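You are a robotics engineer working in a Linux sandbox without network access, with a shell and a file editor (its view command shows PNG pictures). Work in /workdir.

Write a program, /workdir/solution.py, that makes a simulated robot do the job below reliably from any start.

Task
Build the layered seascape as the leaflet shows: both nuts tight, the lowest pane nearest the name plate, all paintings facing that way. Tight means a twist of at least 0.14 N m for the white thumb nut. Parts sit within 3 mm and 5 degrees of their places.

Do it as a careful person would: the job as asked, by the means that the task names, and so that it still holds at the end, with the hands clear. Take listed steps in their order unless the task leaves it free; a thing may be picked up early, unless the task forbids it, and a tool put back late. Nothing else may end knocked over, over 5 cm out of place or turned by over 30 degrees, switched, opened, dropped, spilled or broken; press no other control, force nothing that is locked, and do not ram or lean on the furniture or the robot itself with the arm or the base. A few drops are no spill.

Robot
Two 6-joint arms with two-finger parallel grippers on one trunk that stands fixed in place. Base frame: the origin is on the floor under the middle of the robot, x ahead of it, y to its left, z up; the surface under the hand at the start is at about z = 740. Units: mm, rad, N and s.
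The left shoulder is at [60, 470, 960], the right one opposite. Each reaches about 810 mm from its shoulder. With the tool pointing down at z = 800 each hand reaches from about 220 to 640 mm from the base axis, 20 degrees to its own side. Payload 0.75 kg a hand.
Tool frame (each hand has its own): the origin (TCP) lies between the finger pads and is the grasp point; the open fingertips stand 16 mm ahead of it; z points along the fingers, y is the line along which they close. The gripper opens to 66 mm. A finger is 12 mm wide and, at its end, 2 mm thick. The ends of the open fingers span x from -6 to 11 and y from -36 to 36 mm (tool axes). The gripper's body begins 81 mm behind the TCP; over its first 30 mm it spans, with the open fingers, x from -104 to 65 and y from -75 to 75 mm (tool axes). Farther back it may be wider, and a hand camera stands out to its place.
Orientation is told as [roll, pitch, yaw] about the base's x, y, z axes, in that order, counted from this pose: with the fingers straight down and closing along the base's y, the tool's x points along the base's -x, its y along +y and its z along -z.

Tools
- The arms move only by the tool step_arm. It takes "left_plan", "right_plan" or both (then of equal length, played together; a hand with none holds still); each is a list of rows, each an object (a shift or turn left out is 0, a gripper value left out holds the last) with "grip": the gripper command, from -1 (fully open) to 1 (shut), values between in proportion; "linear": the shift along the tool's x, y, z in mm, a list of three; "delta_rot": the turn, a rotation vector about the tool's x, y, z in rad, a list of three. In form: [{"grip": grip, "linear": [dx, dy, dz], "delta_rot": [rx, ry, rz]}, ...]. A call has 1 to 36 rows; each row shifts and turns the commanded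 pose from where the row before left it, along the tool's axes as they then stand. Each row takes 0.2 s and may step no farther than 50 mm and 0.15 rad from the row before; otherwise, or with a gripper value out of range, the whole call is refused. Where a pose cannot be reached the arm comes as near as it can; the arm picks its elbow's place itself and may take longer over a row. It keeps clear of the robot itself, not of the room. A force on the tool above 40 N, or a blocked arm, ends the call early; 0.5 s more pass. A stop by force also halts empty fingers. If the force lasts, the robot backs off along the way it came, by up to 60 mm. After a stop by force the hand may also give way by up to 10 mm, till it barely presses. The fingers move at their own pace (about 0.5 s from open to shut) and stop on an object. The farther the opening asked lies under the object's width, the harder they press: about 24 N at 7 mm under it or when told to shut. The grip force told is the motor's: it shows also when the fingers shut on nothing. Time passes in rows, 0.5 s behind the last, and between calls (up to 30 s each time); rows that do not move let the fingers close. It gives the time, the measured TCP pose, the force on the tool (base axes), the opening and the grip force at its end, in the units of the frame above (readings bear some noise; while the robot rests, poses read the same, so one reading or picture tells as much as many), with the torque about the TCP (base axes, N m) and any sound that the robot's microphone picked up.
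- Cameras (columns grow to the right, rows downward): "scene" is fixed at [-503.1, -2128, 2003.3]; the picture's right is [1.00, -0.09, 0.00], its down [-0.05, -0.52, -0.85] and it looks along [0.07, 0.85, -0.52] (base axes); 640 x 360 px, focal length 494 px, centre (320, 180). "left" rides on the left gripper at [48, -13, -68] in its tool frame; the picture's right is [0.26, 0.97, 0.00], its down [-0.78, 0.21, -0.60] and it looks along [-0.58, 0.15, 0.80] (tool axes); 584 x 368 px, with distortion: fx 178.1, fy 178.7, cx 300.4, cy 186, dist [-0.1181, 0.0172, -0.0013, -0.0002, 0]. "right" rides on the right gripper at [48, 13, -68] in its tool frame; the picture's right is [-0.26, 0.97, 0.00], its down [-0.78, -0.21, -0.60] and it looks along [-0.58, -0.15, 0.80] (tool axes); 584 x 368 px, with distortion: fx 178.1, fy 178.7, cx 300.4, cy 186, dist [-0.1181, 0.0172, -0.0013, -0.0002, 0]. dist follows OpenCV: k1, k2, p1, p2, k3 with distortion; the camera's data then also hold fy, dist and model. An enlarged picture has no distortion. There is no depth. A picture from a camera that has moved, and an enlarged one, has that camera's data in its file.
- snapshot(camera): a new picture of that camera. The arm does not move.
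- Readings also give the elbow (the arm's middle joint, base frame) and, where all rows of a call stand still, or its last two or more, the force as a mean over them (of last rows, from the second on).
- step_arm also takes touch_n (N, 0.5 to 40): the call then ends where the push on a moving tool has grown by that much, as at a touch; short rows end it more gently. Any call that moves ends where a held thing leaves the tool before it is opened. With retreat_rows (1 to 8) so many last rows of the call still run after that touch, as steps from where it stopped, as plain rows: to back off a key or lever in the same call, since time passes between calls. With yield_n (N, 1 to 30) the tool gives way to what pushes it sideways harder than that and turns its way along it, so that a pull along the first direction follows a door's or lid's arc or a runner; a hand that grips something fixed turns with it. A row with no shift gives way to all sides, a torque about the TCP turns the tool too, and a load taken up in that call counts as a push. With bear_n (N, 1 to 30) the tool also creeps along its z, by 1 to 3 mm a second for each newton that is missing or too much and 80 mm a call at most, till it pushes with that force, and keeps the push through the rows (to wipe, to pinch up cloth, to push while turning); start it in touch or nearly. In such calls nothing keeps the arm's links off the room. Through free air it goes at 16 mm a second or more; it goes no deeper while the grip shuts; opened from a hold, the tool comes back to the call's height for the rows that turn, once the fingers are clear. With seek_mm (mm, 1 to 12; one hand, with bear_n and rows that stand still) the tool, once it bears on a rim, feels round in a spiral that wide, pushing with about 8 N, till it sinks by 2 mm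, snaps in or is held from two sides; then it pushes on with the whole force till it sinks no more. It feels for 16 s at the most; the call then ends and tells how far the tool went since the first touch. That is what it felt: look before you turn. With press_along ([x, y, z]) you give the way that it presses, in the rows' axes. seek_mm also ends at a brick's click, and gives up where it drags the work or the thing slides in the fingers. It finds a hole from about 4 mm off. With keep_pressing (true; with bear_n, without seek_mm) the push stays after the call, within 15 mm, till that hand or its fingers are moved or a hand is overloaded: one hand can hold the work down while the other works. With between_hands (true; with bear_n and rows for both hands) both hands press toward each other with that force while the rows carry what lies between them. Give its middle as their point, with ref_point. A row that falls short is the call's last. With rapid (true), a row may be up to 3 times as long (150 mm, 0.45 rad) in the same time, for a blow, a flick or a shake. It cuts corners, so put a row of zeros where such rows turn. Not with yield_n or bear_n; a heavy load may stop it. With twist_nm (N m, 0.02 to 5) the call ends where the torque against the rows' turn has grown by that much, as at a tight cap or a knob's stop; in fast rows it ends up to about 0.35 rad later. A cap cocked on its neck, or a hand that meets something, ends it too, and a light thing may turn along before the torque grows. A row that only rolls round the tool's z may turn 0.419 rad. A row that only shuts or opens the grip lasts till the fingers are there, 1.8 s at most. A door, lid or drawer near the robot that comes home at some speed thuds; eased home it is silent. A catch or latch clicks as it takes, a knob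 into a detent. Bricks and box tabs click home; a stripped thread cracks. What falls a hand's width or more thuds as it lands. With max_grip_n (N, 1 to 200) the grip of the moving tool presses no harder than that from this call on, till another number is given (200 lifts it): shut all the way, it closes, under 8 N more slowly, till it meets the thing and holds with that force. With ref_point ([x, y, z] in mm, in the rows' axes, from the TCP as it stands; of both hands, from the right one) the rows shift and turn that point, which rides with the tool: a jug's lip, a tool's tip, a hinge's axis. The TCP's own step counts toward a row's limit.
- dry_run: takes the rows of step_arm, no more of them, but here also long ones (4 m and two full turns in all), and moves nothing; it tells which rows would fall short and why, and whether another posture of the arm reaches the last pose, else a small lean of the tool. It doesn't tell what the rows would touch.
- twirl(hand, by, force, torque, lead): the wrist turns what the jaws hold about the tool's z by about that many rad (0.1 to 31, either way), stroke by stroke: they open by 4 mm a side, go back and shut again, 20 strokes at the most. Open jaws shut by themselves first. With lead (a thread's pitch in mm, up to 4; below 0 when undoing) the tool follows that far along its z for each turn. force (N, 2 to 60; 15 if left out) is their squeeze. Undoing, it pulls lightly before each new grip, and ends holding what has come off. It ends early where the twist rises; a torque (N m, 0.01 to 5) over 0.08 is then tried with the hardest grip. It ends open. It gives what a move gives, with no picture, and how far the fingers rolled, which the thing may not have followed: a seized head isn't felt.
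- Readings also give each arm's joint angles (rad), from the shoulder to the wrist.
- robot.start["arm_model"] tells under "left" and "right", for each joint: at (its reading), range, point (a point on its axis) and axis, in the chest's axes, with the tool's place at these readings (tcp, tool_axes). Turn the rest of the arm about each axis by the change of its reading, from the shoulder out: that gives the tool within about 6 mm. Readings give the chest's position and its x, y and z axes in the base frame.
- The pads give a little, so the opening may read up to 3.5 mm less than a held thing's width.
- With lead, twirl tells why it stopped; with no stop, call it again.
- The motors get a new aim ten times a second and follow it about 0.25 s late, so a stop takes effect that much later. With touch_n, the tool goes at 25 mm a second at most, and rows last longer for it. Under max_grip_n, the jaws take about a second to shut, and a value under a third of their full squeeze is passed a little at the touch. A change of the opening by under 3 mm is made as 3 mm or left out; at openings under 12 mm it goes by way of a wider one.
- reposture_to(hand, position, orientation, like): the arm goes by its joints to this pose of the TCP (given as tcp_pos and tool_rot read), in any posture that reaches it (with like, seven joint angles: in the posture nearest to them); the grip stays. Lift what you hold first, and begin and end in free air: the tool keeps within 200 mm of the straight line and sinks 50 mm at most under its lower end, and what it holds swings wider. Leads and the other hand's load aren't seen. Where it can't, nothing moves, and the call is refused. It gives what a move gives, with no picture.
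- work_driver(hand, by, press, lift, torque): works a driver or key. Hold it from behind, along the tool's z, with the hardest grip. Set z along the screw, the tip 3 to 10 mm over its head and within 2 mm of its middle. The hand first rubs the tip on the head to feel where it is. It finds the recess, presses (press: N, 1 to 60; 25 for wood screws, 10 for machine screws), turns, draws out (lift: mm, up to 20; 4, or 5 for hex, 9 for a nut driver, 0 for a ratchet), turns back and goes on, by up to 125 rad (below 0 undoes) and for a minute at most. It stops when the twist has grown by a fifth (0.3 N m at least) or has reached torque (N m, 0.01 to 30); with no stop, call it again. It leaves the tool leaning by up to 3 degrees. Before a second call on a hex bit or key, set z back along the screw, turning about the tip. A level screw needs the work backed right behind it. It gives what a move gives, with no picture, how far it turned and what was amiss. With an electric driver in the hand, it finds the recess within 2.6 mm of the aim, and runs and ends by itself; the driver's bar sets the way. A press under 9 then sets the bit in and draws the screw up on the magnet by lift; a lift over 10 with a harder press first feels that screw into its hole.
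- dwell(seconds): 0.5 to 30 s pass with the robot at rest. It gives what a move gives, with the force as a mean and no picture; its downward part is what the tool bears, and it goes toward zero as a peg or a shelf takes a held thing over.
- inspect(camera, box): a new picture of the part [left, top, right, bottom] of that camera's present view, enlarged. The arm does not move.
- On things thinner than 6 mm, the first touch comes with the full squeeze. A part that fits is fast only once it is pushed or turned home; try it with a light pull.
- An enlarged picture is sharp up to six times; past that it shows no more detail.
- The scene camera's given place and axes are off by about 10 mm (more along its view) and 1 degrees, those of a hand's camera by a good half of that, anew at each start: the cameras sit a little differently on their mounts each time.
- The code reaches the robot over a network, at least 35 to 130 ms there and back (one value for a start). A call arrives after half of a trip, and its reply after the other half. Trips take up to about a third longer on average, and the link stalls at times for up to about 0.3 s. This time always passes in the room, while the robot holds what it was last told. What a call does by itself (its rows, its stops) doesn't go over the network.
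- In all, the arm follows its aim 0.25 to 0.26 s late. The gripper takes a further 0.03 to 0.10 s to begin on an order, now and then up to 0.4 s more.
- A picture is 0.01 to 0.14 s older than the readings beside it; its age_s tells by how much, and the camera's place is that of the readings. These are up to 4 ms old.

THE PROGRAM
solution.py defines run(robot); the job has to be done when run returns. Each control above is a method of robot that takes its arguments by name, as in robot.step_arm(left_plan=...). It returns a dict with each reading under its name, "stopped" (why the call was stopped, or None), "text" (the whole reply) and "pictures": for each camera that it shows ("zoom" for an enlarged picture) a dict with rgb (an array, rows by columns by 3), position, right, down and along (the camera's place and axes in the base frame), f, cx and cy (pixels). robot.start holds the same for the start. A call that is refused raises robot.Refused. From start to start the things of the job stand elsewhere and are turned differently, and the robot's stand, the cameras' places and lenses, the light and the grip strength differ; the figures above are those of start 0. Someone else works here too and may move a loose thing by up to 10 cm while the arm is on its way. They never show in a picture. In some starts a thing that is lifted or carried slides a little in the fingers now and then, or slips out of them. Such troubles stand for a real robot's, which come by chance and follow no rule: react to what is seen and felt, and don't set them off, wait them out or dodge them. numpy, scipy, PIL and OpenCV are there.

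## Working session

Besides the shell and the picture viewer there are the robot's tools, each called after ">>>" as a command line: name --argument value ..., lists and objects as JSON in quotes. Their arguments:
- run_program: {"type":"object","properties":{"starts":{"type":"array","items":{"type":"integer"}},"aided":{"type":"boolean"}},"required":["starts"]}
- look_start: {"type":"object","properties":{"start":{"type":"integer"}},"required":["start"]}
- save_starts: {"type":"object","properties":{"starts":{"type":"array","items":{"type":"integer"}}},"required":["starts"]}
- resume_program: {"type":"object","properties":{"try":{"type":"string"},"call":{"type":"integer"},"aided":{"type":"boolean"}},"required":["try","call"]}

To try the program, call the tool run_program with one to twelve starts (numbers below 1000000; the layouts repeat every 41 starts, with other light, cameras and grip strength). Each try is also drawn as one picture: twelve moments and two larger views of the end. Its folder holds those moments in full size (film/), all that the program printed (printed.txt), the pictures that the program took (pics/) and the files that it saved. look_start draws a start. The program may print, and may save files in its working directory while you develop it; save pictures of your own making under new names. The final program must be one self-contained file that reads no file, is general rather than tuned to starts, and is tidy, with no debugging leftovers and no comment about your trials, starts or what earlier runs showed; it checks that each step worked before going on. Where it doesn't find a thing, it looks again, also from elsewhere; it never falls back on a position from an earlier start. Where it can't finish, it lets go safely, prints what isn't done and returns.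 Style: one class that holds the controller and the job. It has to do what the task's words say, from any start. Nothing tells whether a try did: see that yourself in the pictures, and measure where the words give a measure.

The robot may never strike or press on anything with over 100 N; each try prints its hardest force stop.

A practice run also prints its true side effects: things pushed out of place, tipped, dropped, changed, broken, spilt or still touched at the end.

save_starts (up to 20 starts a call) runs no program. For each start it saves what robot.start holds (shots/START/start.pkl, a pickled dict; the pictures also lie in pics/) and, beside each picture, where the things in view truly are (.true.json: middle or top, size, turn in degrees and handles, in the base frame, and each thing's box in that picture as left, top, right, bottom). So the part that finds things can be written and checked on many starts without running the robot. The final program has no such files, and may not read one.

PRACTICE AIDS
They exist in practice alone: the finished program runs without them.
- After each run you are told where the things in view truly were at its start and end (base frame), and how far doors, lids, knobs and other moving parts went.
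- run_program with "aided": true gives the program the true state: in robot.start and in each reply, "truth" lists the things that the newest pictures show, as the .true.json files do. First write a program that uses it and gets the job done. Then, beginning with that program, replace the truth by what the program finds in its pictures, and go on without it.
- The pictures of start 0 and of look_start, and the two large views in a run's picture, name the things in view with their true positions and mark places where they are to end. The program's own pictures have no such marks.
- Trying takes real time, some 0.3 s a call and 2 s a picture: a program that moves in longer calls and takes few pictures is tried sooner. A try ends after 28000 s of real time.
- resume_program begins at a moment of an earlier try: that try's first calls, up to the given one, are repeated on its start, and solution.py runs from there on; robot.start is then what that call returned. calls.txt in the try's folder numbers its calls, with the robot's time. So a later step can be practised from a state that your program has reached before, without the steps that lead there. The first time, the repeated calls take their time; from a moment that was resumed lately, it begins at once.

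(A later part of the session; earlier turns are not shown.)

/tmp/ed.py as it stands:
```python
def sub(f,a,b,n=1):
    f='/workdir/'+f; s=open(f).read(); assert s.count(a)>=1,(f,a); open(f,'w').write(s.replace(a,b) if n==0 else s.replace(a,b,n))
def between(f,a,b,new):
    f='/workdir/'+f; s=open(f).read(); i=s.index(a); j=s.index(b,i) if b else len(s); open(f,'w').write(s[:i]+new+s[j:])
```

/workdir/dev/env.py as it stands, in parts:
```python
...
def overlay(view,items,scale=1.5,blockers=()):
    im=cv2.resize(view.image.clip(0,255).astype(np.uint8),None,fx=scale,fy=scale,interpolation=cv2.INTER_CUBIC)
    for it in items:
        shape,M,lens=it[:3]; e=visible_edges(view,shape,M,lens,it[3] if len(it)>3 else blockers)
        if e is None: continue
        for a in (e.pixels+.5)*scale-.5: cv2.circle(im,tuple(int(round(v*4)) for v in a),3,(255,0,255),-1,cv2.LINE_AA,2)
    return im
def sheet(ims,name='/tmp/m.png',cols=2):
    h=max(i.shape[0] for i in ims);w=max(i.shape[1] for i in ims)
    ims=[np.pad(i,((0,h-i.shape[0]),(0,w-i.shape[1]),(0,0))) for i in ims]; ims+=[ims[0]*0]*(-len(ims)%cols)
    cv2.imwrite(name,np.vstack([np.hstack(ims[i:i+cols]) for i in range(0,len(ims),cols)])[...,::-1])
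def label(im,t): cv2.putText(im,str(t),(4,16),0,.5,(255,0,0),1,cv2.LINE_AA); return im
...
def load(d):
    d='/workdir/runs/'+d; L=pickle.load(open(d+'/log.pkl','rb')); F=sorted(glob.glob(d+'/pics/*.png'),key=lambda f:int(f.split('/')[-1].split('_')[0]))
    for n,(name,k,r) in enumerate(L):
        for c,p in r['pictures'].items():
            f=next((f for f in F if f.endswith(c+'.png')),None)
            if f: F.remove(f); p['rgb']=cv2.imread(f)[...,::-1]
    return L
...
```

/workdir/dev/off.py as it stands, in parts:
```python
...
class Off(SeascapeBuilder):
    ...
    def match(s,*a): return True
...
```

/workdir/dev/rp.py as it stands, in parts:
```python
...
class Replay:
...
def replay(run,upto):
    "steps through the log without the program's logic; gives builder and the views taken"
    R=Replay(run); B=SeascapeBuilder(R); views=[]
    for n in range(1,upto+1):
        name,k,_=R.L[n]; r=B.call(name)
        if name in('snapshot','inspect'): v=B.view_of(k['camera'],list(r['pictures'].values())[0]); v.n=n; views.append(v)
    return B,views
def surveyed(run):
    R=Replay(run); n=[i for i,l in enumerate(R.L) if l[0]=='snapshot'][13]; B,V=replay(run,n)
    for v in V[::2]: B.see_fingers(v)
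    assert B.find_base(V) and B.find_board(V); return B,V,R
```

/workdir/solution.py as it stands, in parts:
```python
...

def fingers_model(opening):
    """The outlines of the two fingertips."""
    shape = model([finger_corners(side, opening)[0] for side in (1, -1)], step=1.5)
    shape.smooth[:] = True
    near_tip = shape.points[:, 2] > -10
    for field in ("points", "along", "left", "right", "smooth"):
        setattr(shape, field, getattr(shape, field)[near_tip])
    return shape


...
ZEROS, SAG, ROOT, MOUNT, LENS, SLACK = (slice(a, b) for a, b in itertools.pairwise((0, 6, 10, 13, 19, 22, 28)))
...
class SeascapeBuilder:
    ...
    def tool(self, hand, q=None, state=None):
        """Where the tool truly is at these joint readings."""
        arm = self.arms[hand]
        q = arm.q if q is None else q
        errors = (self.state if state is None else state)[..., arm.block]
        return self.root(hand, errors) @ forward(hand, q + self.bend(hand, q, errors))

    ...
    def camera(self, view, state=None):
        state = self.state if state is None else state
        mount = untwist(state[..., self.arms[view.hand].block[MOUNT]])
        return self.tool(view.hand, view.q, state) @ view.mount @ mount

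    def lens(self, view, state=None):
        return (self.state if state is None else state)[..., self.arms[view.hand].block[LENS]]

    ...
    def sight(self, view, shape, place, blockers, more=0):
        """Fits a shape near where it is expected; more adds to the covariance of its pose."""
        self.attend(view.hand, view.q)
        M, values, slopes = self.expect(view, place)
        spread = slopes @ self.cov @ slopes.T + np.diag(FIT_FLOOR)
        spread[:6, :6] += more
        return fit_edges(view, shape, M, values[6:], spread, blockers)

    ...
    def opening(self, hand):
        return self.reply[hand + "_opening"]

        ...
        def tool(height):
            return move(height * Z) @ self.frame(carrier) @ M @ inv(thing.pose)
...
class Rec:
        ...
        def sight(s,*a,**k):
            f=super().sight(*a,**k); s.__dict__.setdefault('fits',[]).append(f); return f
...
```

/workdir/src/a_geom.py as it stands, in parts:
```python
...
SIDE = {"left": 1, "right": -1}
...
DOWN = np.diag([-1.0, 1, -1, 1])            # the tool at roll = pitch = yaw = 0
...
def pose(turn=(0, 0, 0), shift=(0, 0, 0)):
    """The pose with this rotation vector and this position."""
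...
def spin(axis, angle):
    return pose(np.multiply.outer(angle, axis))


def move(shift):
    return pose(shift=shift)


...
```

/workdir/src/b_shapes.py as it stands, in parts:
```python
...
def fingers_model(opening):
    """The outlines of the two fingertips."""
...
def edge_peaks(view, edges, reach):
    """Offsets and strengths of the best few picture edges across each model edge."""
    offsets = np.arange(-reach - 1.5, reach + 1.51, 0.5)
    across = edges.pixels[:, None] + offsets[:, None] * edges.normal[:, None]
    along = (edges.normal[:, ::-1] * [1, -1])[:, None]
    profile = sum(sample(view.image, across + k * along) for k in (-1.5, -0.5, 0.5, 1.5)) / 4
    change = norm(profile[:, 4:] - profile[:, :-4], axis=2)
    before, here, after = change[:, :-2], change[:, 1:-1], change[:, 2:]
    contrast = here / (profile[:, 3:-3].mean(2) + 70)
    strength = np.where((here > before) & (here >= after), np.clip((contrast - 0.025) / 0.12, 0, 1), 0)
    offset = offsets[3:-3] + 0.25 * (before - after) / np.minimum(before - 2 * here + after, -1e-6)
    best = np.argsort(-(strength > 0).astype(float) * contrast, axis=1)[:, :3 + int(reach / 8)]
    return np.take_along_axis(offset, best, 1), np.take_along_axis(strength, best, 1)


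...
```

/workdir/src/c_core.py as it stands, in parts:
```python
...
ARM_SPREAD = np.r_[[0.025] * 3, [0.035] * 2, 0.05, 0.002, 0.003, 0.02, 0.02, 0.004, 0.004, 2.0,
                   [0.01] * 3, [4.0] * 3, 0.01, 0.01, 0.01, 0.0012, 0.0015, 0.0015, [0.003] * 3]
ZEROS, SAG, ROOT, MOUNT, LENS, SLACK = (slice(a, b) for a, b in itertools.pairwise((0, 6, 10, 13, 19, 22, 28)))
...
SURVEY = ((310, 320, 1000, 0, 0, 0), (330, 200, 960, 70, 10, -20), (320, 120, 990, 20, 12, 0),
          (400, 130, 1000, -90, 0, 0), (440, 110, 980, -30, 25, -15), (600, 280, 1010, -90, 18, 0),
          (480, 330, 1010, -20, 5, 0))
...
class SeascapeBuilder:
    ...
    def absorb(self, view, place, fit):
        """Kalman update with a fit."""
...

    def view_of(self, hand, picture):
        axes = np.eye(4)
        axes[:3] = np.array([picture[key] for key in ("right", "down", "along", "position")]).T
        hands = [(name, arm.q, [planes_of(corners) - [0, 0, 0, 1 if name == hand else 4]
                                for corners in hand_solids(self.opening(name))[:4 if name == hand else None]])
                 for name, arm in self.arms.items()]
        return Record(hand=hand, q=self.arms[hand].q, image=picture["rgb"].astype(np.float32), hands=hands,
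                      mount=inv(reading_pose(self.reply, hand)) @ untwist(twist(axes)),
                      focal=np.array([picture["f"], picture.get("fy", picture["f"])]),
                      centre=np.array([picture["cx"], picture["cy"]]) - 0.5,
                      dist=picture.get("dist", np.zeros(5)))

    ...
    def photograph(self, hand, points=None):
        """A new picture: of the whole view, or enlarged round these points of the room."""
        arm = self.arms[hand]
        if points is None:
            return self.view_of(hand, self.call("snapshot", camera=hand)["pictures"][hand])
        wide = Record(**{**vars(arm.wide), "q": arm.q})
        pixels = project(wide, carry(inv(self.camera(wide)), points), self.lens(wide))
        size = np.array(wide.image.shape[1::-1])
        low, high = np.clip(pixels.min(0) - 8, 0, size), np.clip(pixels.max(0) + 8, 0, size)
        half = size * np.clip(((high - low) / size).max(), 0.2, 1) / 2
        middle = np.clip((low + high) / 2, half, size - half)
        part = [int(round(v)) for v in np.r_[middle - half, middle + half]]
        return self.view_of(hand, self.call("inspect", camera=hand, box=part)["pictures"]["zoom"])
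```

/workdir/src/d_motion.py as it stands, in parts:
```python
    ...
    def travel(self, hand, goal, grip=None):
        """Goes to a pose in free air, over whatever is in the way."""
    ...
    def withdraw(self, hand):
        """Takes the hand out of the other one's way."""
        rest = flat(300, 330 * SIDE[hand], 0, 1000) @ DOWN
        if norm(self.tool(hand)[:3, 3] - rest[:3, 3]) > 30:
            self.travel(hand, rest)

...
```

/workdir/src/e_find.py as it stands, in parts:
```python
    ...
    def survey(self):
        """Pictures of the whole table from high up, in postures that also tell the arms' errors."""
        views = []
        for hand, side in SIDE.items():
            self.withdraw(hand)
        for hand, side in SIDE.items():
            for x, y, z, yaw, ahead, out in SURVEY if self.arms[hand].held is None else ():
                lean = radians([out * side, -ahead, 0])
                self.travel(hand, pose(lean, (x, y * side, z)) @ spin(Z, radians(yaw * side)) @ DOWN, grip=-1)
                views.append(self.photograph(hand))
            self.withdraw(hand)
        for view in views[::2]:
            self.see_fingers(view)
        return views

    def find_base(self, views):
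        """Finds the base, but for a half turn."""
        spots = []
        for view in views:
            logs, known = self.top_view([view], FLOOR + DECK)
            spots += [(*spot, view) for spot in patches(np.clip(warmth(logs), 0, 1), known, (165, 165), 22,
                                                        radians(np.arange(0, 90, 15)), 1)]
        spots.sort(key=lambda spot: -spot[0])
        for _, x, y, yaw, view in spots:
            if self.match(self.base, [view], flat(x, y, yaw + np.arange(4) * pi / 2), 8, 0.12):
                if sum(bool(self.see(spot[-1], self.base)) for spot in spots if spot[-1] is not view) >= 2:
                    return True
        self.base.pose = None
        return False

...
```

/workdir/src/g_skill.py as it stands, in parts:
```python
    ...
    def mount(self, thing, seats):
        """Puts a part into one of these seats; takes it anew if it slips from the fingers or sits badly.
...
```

View /tmp/m.png

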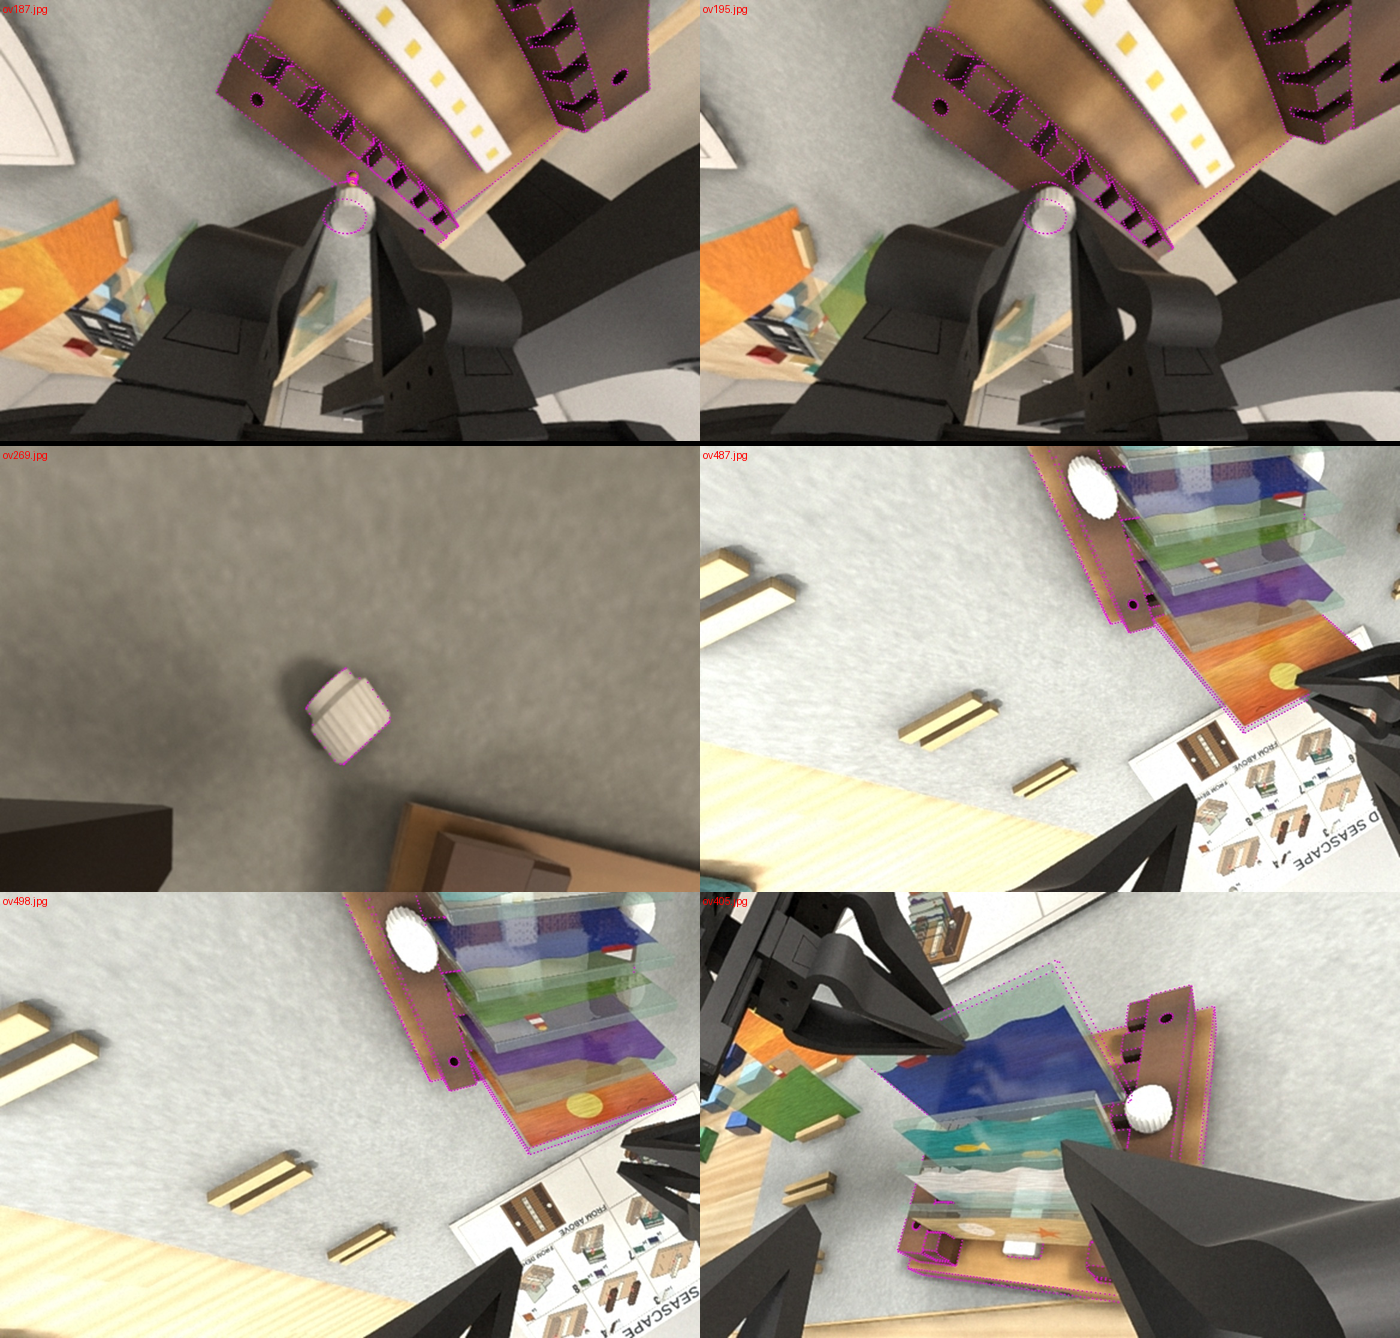

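```bash
cd /workdir && export OMP_NUM_THREADS=1 && cat > dev/rr.py <<'E'
# re-run the logic of a try's own solution.py on its logged replies
exec(open('/workdir/dev/rp.py').read())
def rerun(run,upto,patch=None):
    ns={}; exec(open(f'/workdir/runs/{run}/solution.py').read(),ns); R=Replay(run,upto); S=ns['SeascapeBuilder']
    B=(patch(S,ns,R) if patch else S)(R)
    try:
        for n,f in ns['STEPS']: f(B)
    except Stop: pass
    return B,R,ns
E
cat > /tmp/t.py <<'E'
exec(open('/workdir/dev/rr.py').read())
ims=[]
def patch(S,ns,R):
    class T(S):
        def see_fingers(s,view):
            place=lambda st:s.tool(view.hand,view.q,st); sh=ns['fingers_model'](s.opening(view.hand))
            f=s.sight(view,sh,place,[]); super().see_fingers(view)
            print(R.n,view.hand,s.opening(view.hand),f and (round(f.share,2),round(f.size),round(f.surprise,1)),s.state[s.arms[view.hand].block[MOUNT]]*[57,57,57,1,1,1],np.sqrt(s.cov.diagonal())[s.arms[view.hand].block[MOUNT]][3:])
            if view.hand=='left': ims.append(label(overlay(view,[(sh,inv(s.camera(view))@s.tool(view.hand,view.q),s.lens(view))],2)[200:520,420:780].copy(),R.n))
    return T
rerun('023_start100',185,patch); sheet(ims[:1]+ims[-5:],cols=3)
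E
python3 /tmp/t.py
```

```text
34 left 66.0 (np.float64(0.79), 40, np.float64(2.9)) [-0.15 -0.04  1.07  6.02 -4.61 -4.16] [1.3  0.96 1.14]
34 left 66.0 (np.float64(0.84), 40, np.float64(1.2)) [-0.23 -0.17  1.19  6.37 -4.86 -4.16] [1.22 0.81 1.04]
34 left 66.0 (np.float64(0.8), 40, np.float64(1.8)) [-0.24 -0.27  1.23  6.87 -5.04 -4.18] [1.17 0.73 1.01]
34 left 66.0 (np.float64(0.8), 40, np.float64(2.3)) [-0.25 -0.35  1.24  7.15 -4.94 -4.19] [1.12 0.68 1.  ]
34 right 66.0 (np.float64(0.86), 39, np.float64(2.1)) [ 0.1   0.02  0.04  0.5  -1.36 -7.82] [1.27 0.95 1.15]
34 right 66.0 (np.float64(0.33), 39, np.float64(0.7)) [ 0.1   0.02  0.04  0.5  -1.36 -7.82] [1.27 0.95 1.15]
34 right 66.0 (np.float64(0.48), 39, np.float64(0.6)) [ 0.1   0.02  0.04  0.5  -1.36 -7.82] [1.27 0.95 1.15]
51 right 38.1 (np.float64(0.37), 36, np.float64(1.4)) [ 0.88  0.59  0.27 -0.67 -0.11 -9.18] [0.49 0.34 0.65]
74 left 49.9 (np.float64(0.54), 39, np.float64(1.4)) [ 0.05 -1.23  1.1   8.67 -4.46 -4.19] [0.36 0.23 0.39]
91 right 49.9 (np.float64(0.47), 37, np.float64(0.9)) [ 0.79  0.3   0.51  0.3   0.03 -9.96] [0.44 0.32 0.61]
112 right 41.8 (np.float64(0.58), 35, np.float64(0.7)) [  0.65   0.06   0.91   2.34  -0.12 -11.71] [0.17 0.28 0.45]
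135 right 37.8 (np.float64(0.83), 34, np.float64(1.5)) [  0.55   0.09   0.94   2.4    0.32 -12.7 ] [0.14 0.23 0.37]
146 right 37.8 (np.float64(0.4), 34, np.float64(0.9)) [  0.54   0.09   0.93   2.43   0.36 -12.75] [0.14 0.22 0.37]
157 right 37.6 (np.float64(0.59), 34, np.float64(1.1)) [  0.49   0.13   0.93   2.49   0.46 -12.75] [0.14 0.22 0.36]
168 right 37.8 (np.float64(0.7), 34, np.float64(1.2)) [  0.47   0.16   0.92   2.52   0.4  -12.74] [0.13 0.19 0.34]
179 left 36.7 (np.float64(0.43), 38, np.float64(1.8)) [-0.   -1.15  1.07  8.47 -4.4  -4.34] [0.35 0.22 0.38]
```

View /tmp/m.png

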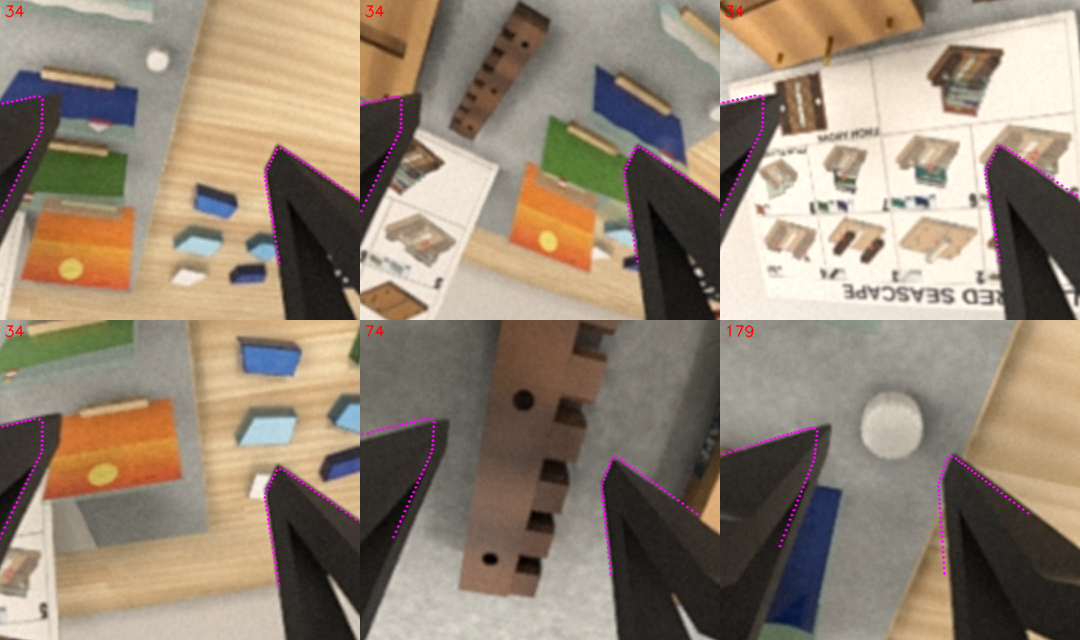

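```bash
cd /workdir && export OMP_NUM_THREADS=1 && python3 - <<'E'
exec(open('/tmp/ed.py').read())
C,D,E,F,G,B=('src/c_core.py','src/d_motion.py','src/e_find.py','src/f_plan.py','src/g_skill.py','src/b_shapes.py')
sub(B,"np.clip((contrast - 0.025) / 0.12, 0, 1)","np.clip((contrast - 0.025) / view.bold, 0, 1)")
sub(C,'''                      dist=picture.get("dist", np.zeros(5)))''','''                      dist=picture.get("dist", np.zeros(5)), bold=0.12)''')
sub(C,"[0.01] * 3, [4.0] * 3, 0.01,","[0.01] * 3, 4.0, 4.0, 7.0, 0.01,")
between(C,"    def see_fingers(","    def view_of(",'''    def see_fingers(self, *views):
        """The fingertips show how the camera sits on the hand. Only bold edges are their outline."""
        def place(states):
            return self.tool(view.hand, view.q, states)
        view = Record(**{**vars(views[-1]), "image": np.percentile([v.image for v in views], 70, 0), "bold": 0.7})
        fit = self.sight(view, fingers_model(self.opening(view.hand)), place, [])
        if fit is not None and fit.share > 0.6:
            self.absorb(view, place, fit)

''')
between(E,"        views = []\n        for hand, side in SIDE.items():","    def find_base(",'''        views = []
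        for hand in SIDE:
            self.withdraw(hand)
        for hand, side in SIDE.items():
            if self.arms[hand].held is None:
                for x, y, z, yaw, ahead, out in SURVEY:
                    lean = radians([out * side, -ahead, 0])
                    self.travel(hand, pose(lean, (x, y * side, z)) @ spin(Z, radians(yaw * side)) @ DOWN, grip=-1)
                    views.append(self.photograph(hand))
                self.see_fingers(*views[-len(SURVEY):])
                self.withdraw(hand)
        return views

''')
sub('dev/rp.py',"    for v in V[::2]: B.see_fingers(v)\n","    B.see_fingers(*V[:7]); B.see_fingers(*V[7:])\n")
E
cat > /tmp/t.py <<'E'
exec(open('/workdir/dev/rp.py').read())
ims=[]
for run in sorted(os.path.basename(d) for d in glob.glob('/workdir/runs/02[23]_*')):
    R=Replay(run); n=[i for i,l in enumerate(R.L) if l[0]=='snapshot'][13]; B,V=replay(run,n); out=run
    for W in (V[:7],V[7:]):
        fits=[]; os_=B.sight
        B.sight=lambda *a,**k:(fits.append(os_(*a,**k)),fits[-1])[1]
        B.see_fingers(*W); h=W[0].hand; m=B.state[B.arms[h].block[MOUNT]][3:].copy(); sh=fingers_model(66)
        v=Record(**{**vars(W[-1]),'image':np.percentile([v.image for v in W],70,0)})
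        im=overlay(v,[(sh,inv(B.camera(v))@B.tool(h,v.q),B.lens(v))],1.2); ims.append(label(im[130:290,(190 if h=='left' else 235):][:,:280].copy(),run[-3:]+h[0]))
        for w in W: B.see_fingers(w)
        B.sight=os_; out+=f" | {fits[0].share:.2f} s{fits[0].surprise:.1f} {m} "+' '.join(f'{f.share*10:.0f}' for f in fits[1:])
    print(out)
sheet(ims,cols=5)
E
python3 /tmp/t.py
```

```text
022_start42 | 0.95 s1.3 [-2.61  1.6   6.94] 9 4 9 4 9 3 8 | 0.99 s0.9 [1.32 0.04 5.46] 9 9 9 3 8 7 8
022_start43 | 0.99 s2.0 [-7.06  0.36 -2.15] 9 7 9 7 9 4 8 | 0.91 s2.7 [-2.35 -8.04 -9.51] 7 3 8 4 8 3 8
022_start44 | 0.96 s1.6 [ 0.83 -3.87  4.97] 8 3 8 3 9 4 8 | 0.99 s2.3 [-3.35 -0.83 14.49] 8 3 9 6 9 3 9
022_start45 | 0.92 s1.0 [ 0.64 -2.02  4.66] 9 3 9 7 9 7 7 | 0.93 s1.6 [ 1.31  1.59 -9.39] 8 7 8 7 8 6 9
022_start46 | 0.93 s1.0 [-1.75  1.02  4.22] 8 5 9 6 8 4 8 | 0.98 s1.5 [-4.79  1.38  0.71] 9 7 9 8 9 8 8
022_start49 | 0.99 s2.3 [  2.87  -3.88 -13.24] 7 7 8 4 8 8 9 | 0.99 s1.5 [ 2.9  -4.11  3.35] 9 8 10 9 10 8 9
022_start51 | 0.96 s1.8 [-3.21  4.1   6.91] 10 6 9 8 8 8 8 | 0.97 s2.3 [ 3.03 -6.79  7.78] 9 2 8 4 9 2 8
022_start59 | 0.95 s1.4 [-2.44  2.57 -5.74] 7 3 8 5 8 6 8 | 0.96 s1.1 [0.8  1.53 5.74] 8 8 9 8 8 8 8
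022_start60 | 0.99 s1.9 [-4.4   1.01 -9.92] 9 7 8 3 9 4 9 | 0.98 s1.4 [ 4.51 -0.23 -1.39] 8 3 9 4 10 5 9
022_start65 | 0.96 s1.4 [4.57 1.95 4.1 ] 9 3 9 7 9 8 8 | 0.99 s1.2 [-1.55  1.4   6.9 ] 10 7 9 6 9 7 9
022_start78 | 0.93 s1.1 [-0.43 -1.84 -6.18] 9 6 9 8 8 6 7 | 0.99 s2.0 [ 4.26 -0.9  10.98] 9 8 9 8 9 8 8
022_start79 | 0.99 s1.3 [ 0.    4.69 -1.24] 9 8 7 4 9 3 9 | 0.95 s1.8 [-1.91 -6.19 -0.31] 8 4 8 4 9 4 8
023_start100 | 0.98 s2.1 [  3.87  -2.13 -12.03] 7 6 9 4 9 6 9 | 0.97 s2.9 [  2.03  -0.25 -14.95] 9 5 9 7 10 6 9
023_start119 | 0.95 s1.1 [ 3.37  1.84 -2.98] 9 3 9 8 9 6 7 | 0.96 s1.4 [-2.35 -3.06  6.42] 9 9 9 4 9 5 8
023_start120 | 0.98 s0.8 [-2.    0.5   0.29] 9 5 8 5 9 7 9 | 0.97 s1.4 [ 2.21  1.4  -7.  ] 9 2 7 4 10 3 8
023_start82 | 0.95 s2.0 [-5.42  2.15  8.65] 10 6 9 8 9 4 8 | 0.40 s1.8 [0. 0. 0.] 4 5 4 3 4 4 4
023_start83 | 0.97 s0.7 [-0.88  1.52  1.48] 9 5 6 9 9 8 8 | 0.99 s2.2 [  3.41  -3.5  -12.48] 9 9 8 7 9 7 8
023_start84 | 0.90 s2.1 [ 0.03  3.61 12.33] 8 2 7 3 9 4 7 | 0.97 s1.5 [-3.7  -4.29 -1.33] 9 7 8 4 9 3 8
023_start87 | 0.97 s1.3 [3.2  0.02 1.28] 8 4 9 8 10 8 8 | 0.99 s1.1 [-2.57 -1.44  4.96] 9 10 9 4 9 8 8
023_start91 | 0.96 s1.5 [-2.33 -5.04 -1.87] 7 7 9 4 9 6 9 | 0.99 s2.4 [-2.35  8.84 -3.96] 9 8 9 6 9 4 9
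```

View /tmp/m.png

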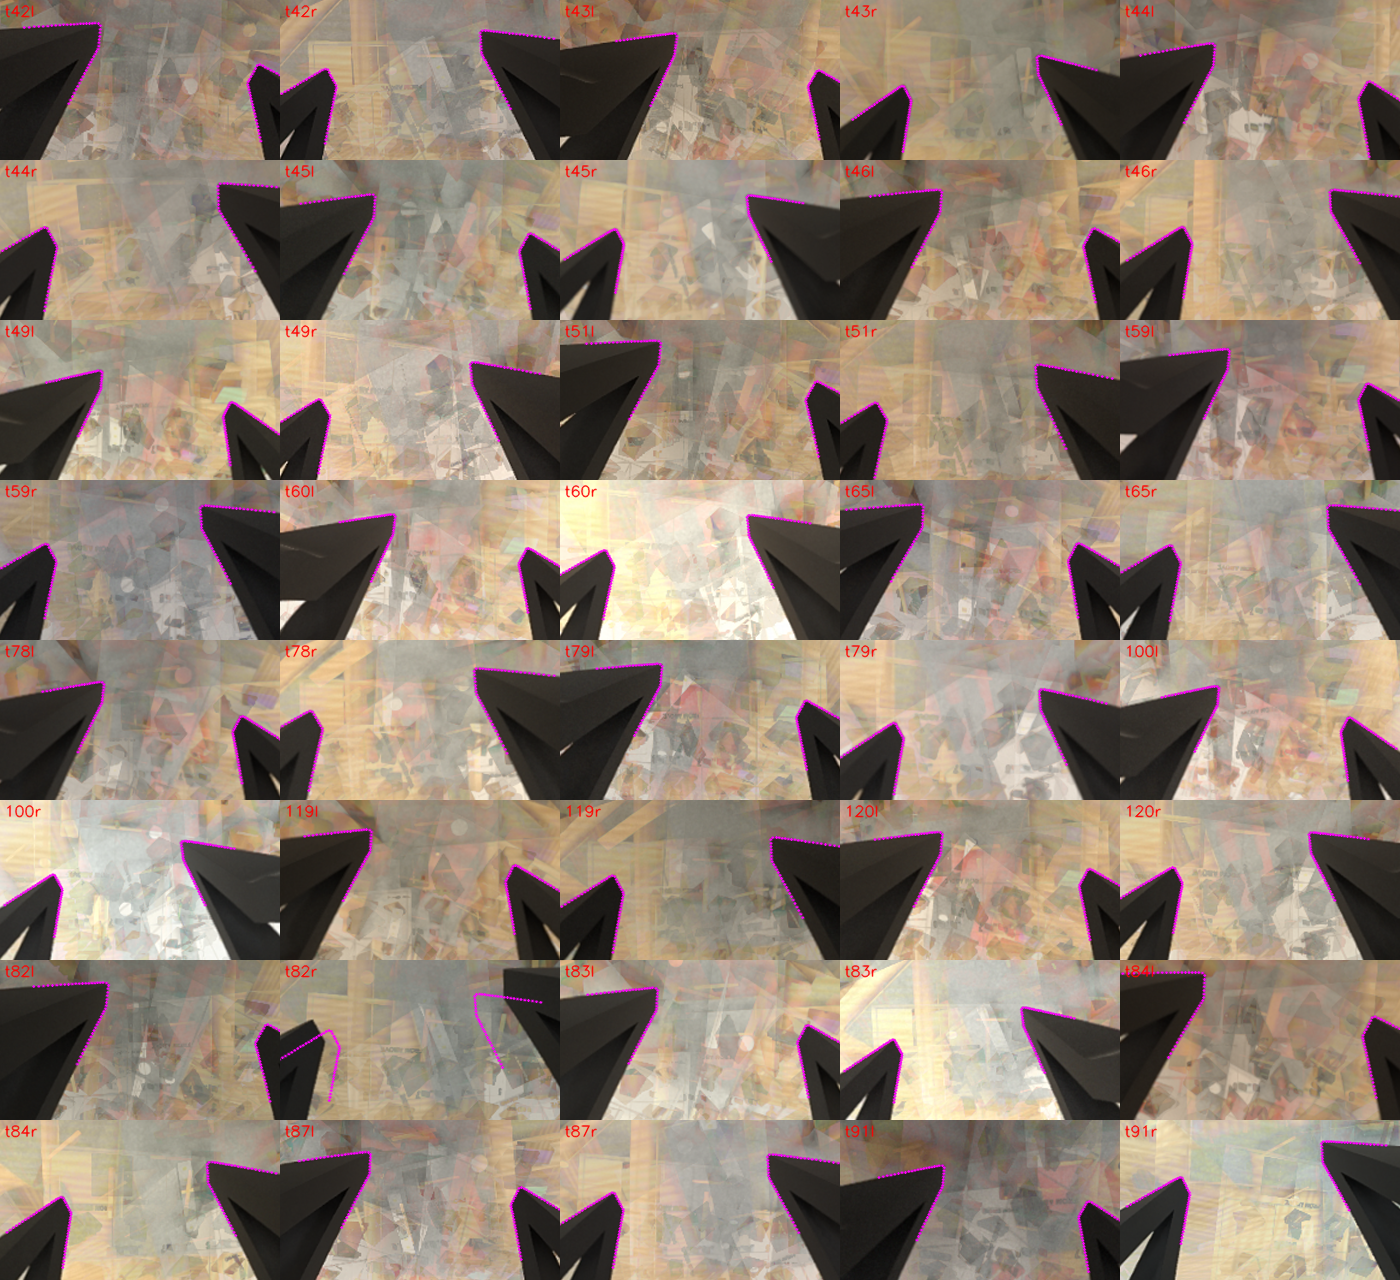

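```bash
cd /workdir && export OMP_NUM_THREADS=1 && python3 - <<'E'
exec(open('/tmp/ed.py').read())
C,D,E,F,G,B=('src/c_core.py','src/d_motion.py','src/e_find.py','src/f_plan.py','src/g_skill.py','src/b_shapes.py')
sub(C,"4.0, 4.0, 7.0, 0.01,","4.0, 4.0, 9.0, 0.01,")
between(C,"    def see_fingers(","    def view_of(",'''    def see_fingers(self, *views):
        """The fingertips show how the camera sits on the hand. Only bold edges are their outline."""
        def place(states, depth=0):
            return self.tool(view.hand, view.q, states) @ move(depth * view.mount[:3, 2])
        view = Record(**{**vars(views[-1]), "image": np.percentile([v.image for v in views], 70, 0), "bold": 0.7})
        shape = fingers_model(self.opening(view.hand))
        fits = [self.sight(view, shape, functools.partial(place, depth=depth), []) for depth in (0, -12, 12, -24, 24)]
        fits = [fit for fit in fits if fit is not None and fit.share > 0.6]
        if fits:
            self.absorb(view, place, max(fits, key=lambda fit: fit.share - 0.02 * fit.surprise))

''')
E
cat > /tmp/t.py <<'E'
exec(open('/workdir/dev/rp.py').read())
for run in sorted(os.path.basename(d) for d in glob.glob('/workdir/runs/02[13]_*')):
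    R=Replay(run); n=[i for i,l in enumerate(R.L) if l[0]=='snapshot'][13]; B,V=replay(run,n); out=run
    for W in (V[:7],V[7:]):
        fits=[]; os_=B.sight
        B.sight=lambda *a,**k:(fits.append(os_(*a,**k)),fits[-1])[1]
        B.see_fingers(*W); h=W[0].hand; m=B.state[B.arms[h].block[MOUNT]][3:].copy()
        B.sight=os_; out+=f" | {m.round(1)} "+' '.join(f'{f.share*100:.0f}' if f else '-' for f in fits)
    print(out)
E
python3 /tmp/t.py; dev/ins.sh 023_start120 378 400 "boat pane" | head -30
```

```text
021_start42 | [-2.4  1.5  7.2] 95 95 95 95 44 | [ 0.8 -0.3  5.4] 99 99 99 99 99
021_start44 | [ 0.6 -3.9  5.3] 96 96 96 96 67 | [-3.5 -0.4 14.7] 98 98 98 98 40
021_start45 | [ 0.9 -2.1  4.8] 92 92 92 92 44 | [ 1.2  1.5 -9.3] 93 93 93 93 93
021_start49 | [  3.   -4.1 -13.6] 99 99 99 62 99 | [ 3.1 -4.3  3.3] 99 99 99 99 45
021_start50 | [ 2.7 -1.3  8.3] 99 99 99 99 42 | [-3.7 -8.6 12.5] 98 98 41 98 40
021_start54 | [-1.1 -1.1 -0.2] 97 97 97 97 97 | [-0.6 -3.4 -8.4] 99 99 99 99 99
021_start55 | [ 6.2  2.5 -0.6] 98 98 98 98 67 | [ 2.   3.2 -0.9] 96 96 96 96 96
021_start59 | [-2.3  2.5 -5.6] 95 95 94 95 94 | [0.8 1.6 5.7] 97 97 97 96 66
021_start65 | [4.7 1.9 4. ] 95 95 95 95 41 | [-1.6  1.4  7. ] 99 99 99 99 41
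021_start78 | [-0.5 -1.8 -6.2] 93 93 93 93 93 | [ 4.3 -1.  11. ] 98 98 98 98 43
023_start100 | [  3.9  -2.1 -12.2] 98 98 98 68 98 | [  2.   -0.2 -15.1] 97 97 97 79 97
023_start119 | [ 3.4  1.8 -3. ] 95 95 95 95 95 | [-2.3 -3.1  6.5] 96 96 96 96 42
023_start120 | [-2.   0.5  0.3] 98 98 98 98 98 | [ 2.2  1.4 -7.1] 97 97 97 97 97
023_start82 | [-5.4  2.1  8.7] 95 95 95 95 25 | [-1.1  1.9 23.7] 94 94 40 94 4
023_start83 | [-0.9  1.5  1.5] 97 97 97 97 97 | [  3.4  -3.5 -12.6] 99 99 99 45 99
023_start84 | [ 0.   3.6 12.4] 90 90 62 90 31 | [-3.7 -4.3 -1.3] 97 97 97 97 97
023_start87 | [3.2 0.  1.3] 97 97 97 97 97 | [-2.6 -1.4  5. ] 99 99 99 99 41
023_start91 | [-2.3 -5.  -1.9] 96 96 96 96 96 | [-2.4  8.8 -4. ] 99 99 98 99 24
378 travel left True [394.51 8.69 905.94] miss [ 1.17 -0.74 2.16]
379 travel right True [263.78 -37.38 945.89] miss [-0.42 -0.28 0.39]
380 TRUE boat pane [399.0, -2.0, 868.0] yaw -95.0 z [819.0, 917.0] tilt=6
382 miss [ 0.92 -0.75 0.81] (0.8,-4.9,66.0|-4.6,-4.5,-90.2)
383 TRUE boat pane [400.0, -2.0, 859.0] yaw -95.0 z [810.0, 908.0] tilt=6
385 miss [ 0.99 -0.17 0.53] (1.2,-4.6,58.8|-4.7,-4.8,-89.6)
388 TRUE boat pane [403.0, -6.0, 849.0] yaw -94.0 z [797.0, 902.0] tilt=10
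389 ENTERED -> False
390 miss [-1.44 -0.08 -3.44] (3.4,-11.0,63.8|-6.6,-7.7,-89.5)
391 travel left True [394.16 8.89 905.46] miss [-0.83 -0.15 -0.62]
392 TRUE boat pane [398.0, -1.0, 867.0] yaw -94.0 z [817.0, 916.0] tilt=6
394 miss [-1.31 0.34 -1.21] (-1.3,-4.0,64.0|-4.5,-4.6,-89.9)
395 TRUE boat pane [397.0, -1.0, 857.0] yaw -94.0 z [808.0, 906.0] tilt=6
397 miss [-0.17 -0.58 0.61] (-0.2,-5.1,58.9|-4.8,-4.7,-89.8)
400 TRUE boat pane [402.0, -6.0, 847.0] yaw -94.0 z [792.0, 902.0] tilt=12
```

```bash
cd /workdir && python3 - <<'E'
import pickle,glob,numpy as np,re
for d in sorted(glob.glob('runs/02[0-3]_*')):
    try: L=pickle.load(open(d+'/log.pkl','rb'))
    except Exception as e: continue
    T=open(d+'/log.txt').read().split('\n')
    for n,(c,k,r) in enumerate(L):
        if 'left the tool' in (r.get('stopped') or ''):
            h='left' if 'left_plan' in k else 'right'
            g=max(i for i in range(n) if any(row.get('grip')==1 for row in L[i][1].get(h+'_plan',[])))
            w=[l for l in T if re.match(r'\d+ (PICK|TAKE_HOLD) [a-z]',l) and int(l.split()[0])<=n][-1]
            nm=w.split()[2]
            tr=[l for l in T if 'TRUE' in l and nm in l and int(l.split()[0])>n][:2]
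            print(d[5:],n,nm,'calls after grip',n-g,'moved',(np.array(r[h+'_tcp_pos'])-L[g][2][h+'_tcp_pos']).round(),'|',' / '.join(re.sub(r'.*?\[','[',t,1)[:70] for t in tr))
E
```

```text
020_start42 56 light calls after grip 2 moved [  0.  -0. 122.] | 
020_start47 55 light calls after grip 1 moved [-0.  1. 34.] | 
020_start49 182 nut calls after grip 19 moved [  28. -204.   56.] | 
020_start50 185 nut calls after grip 29 moved [  84. -106.   52.] | 
020_start52 219 nut calls after grip 30 moved [  20. -253.   50.] | [396.0, -68.0, 807.0] yaw -27.0 z [798.0, 816.0] tilt=0 / [407.0, 75.0, 807.0] yaw 83.0 z [798.0, 816.0] tilt=0
021_start42 201 nut calls after grip 5 moved [-3. -2. -1.] | [430.0, 63.0, 782.0] yaw 175.0 z [768.0, 797.0] tilt=90
021_start44 181 nut calls after grip 4 moved [-5.  7. -0.] | [434.0, -23.0, 807.0] yaw 71.0 z [798.0, 816.0] tilt=0
021_start45 198 nut calls after grip 6 moved [ 0. -2.  0.] | [436.0, 89.0, 807.0] yaw -108.0 z [798.0, 816.0] tilt=0 / [431.0, 105.0, 807.0] yaw -108.0 z [798.0, 816.0] tilt=0
021_start45 206 nut calls after grip 5 moved [ -3.   7. -11.] | [431.0, 105.0, 807.0] yaw -108.0 z [798.0, 816.0] tilt=0 / [429.0, 115.0, 807.0] yaw -107.0 z [798.0, 816.0] tilt=0
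021_start45 214 nut calls after grip 3 moved [-0. -3.  1.] | [429.0, 115.0, 807.0] yaw -107.0 z [798.0, 816.0] tilt=0 / [432.0, 117.0, 807.0] yaw -109.0 z [798.0, 816.0] tilt=0
021_start45 270 nut calls after grip 5 moved [ 6. -5.  1.] | [417.0, -32.0, 809.0] yaw -83.0 z [800.0, 818.0] tilt=0 / [432.0, 110.0, 807.0] yaw -113.0 z [798.0, 816.0] tilt=0
021_start49 262 nut calls after grip 5 moved [ 4. -4.  2.] | [417.0, -63.0, 808.0] yaw -18.0 z [799.0, 817.0] tilt=0 / [402.0, 79.0, 807.0] yaw 118.0 z [798.0, 816.0] tilt=0
021_start50 260 nut calls after grip 5 moved [ 4. -3.  7.] | [397.0, 166.0, 807.0] yaw -82.0 z [798.0, 816.0] tilt=0 / [400.0, 23.0, 807.0] yaw 69.0 z [798.0, 816.0] tilt=0
021_start50 278 nut calls after grip 5 moved [-4.  1. -3.] | [401.0, 23.0, 807.0] yaw 57.0 z [798.0, 816.0] tilt=0 / [397.0, 166.0, 807.0] yaw -81.0 z [798.0, 816.0] tilt=0
021_start55 203 nut calls after grip 3 moved [6. 1. 4.] | [451.0, 61.0, 807.0] yaw 134.0 z [798.0, 816.0] tilt=0
021_start59 146 base calls after grip 2 moved [-121.   38.   -1.] | [405.0, -3.0, 778.0] yaw -160.0 z [750.0, 806.0] tilt=0
021_start78 76 rail calls after grip 1 moved [ 1.  1. 36.] | [545.0, 171.0, 763.0] yaw 90.0 z [750.0, 776.0] tilt=0 / [542.0, -107.0, 763.0] yaw -90.0 z [750.0, 776.0] tilt=0
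021_start78 140 base calls after grip 2 moved [-16. -23.  26.] | [451.0, 3.0, 778.0] yaw -18.0 z [750.0, 806.0] tilt=0
022_start44 154 nut calls after grip 10 moved [122. 106.  51.] | [413.0, -24.0, 813.0] yaw -163.0 z [804.0, 822.0] tilt=0
022_start45 415 hill calls after grip 1 moved [ 1.  1. 36.] | [564.0, -269.0, 764.0] yaw -91.0 z [762.0, 767.0] tilt=90
022_start49 74 light calls after grip 1 moved [ 0. -2. 35.] | [371.0, 5.0, 758.0] yaw -175.0 z [750.0, 766.0] tilt=0 / [312.0, 35.0, 758.0] yaw -178.0 z [750.0, 766.0] tilt=0
022_start49 89 light calls after grip 2 moved [-62.  33.  25.] | [312.0, 35.0, 758.0] yaw -178.0 z [750.0, 766.0] tilt=0 / [486.0, -18.0, 801.0] yaw 90.0 z [788.0, 815.0] tilt=10
023_start84 256 nut calls after grip 2 moved [-31. -36.  73.] | [515.0, 143.0, 760.0] yaw 144.0 z [748.0, 772.0] tilt=90
023_start87 100 rail calls after grip 1 moved [ 2.  1. 40.] | [547.0, -126.0, 763.0] yaw -89.0 z [750.0, 776.0] tilt=0 / [536.0, -54.0, 837.0] yaw -89.0 z [823.0, 850.0] tilt=0
023_start87 370 wave calls after grip 1 moved [-0.  0. 36.] | [518.0, -263.0, 787.0] yaw -89.0 z [750.0, 824.0] tilt=4 / [411.0, 21.0, 859.0] yaw -92.0 z [817.0, 902.0] tilt=5<stdin>:13: DeprecationWarning: 'count' is passed as positional argument
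```

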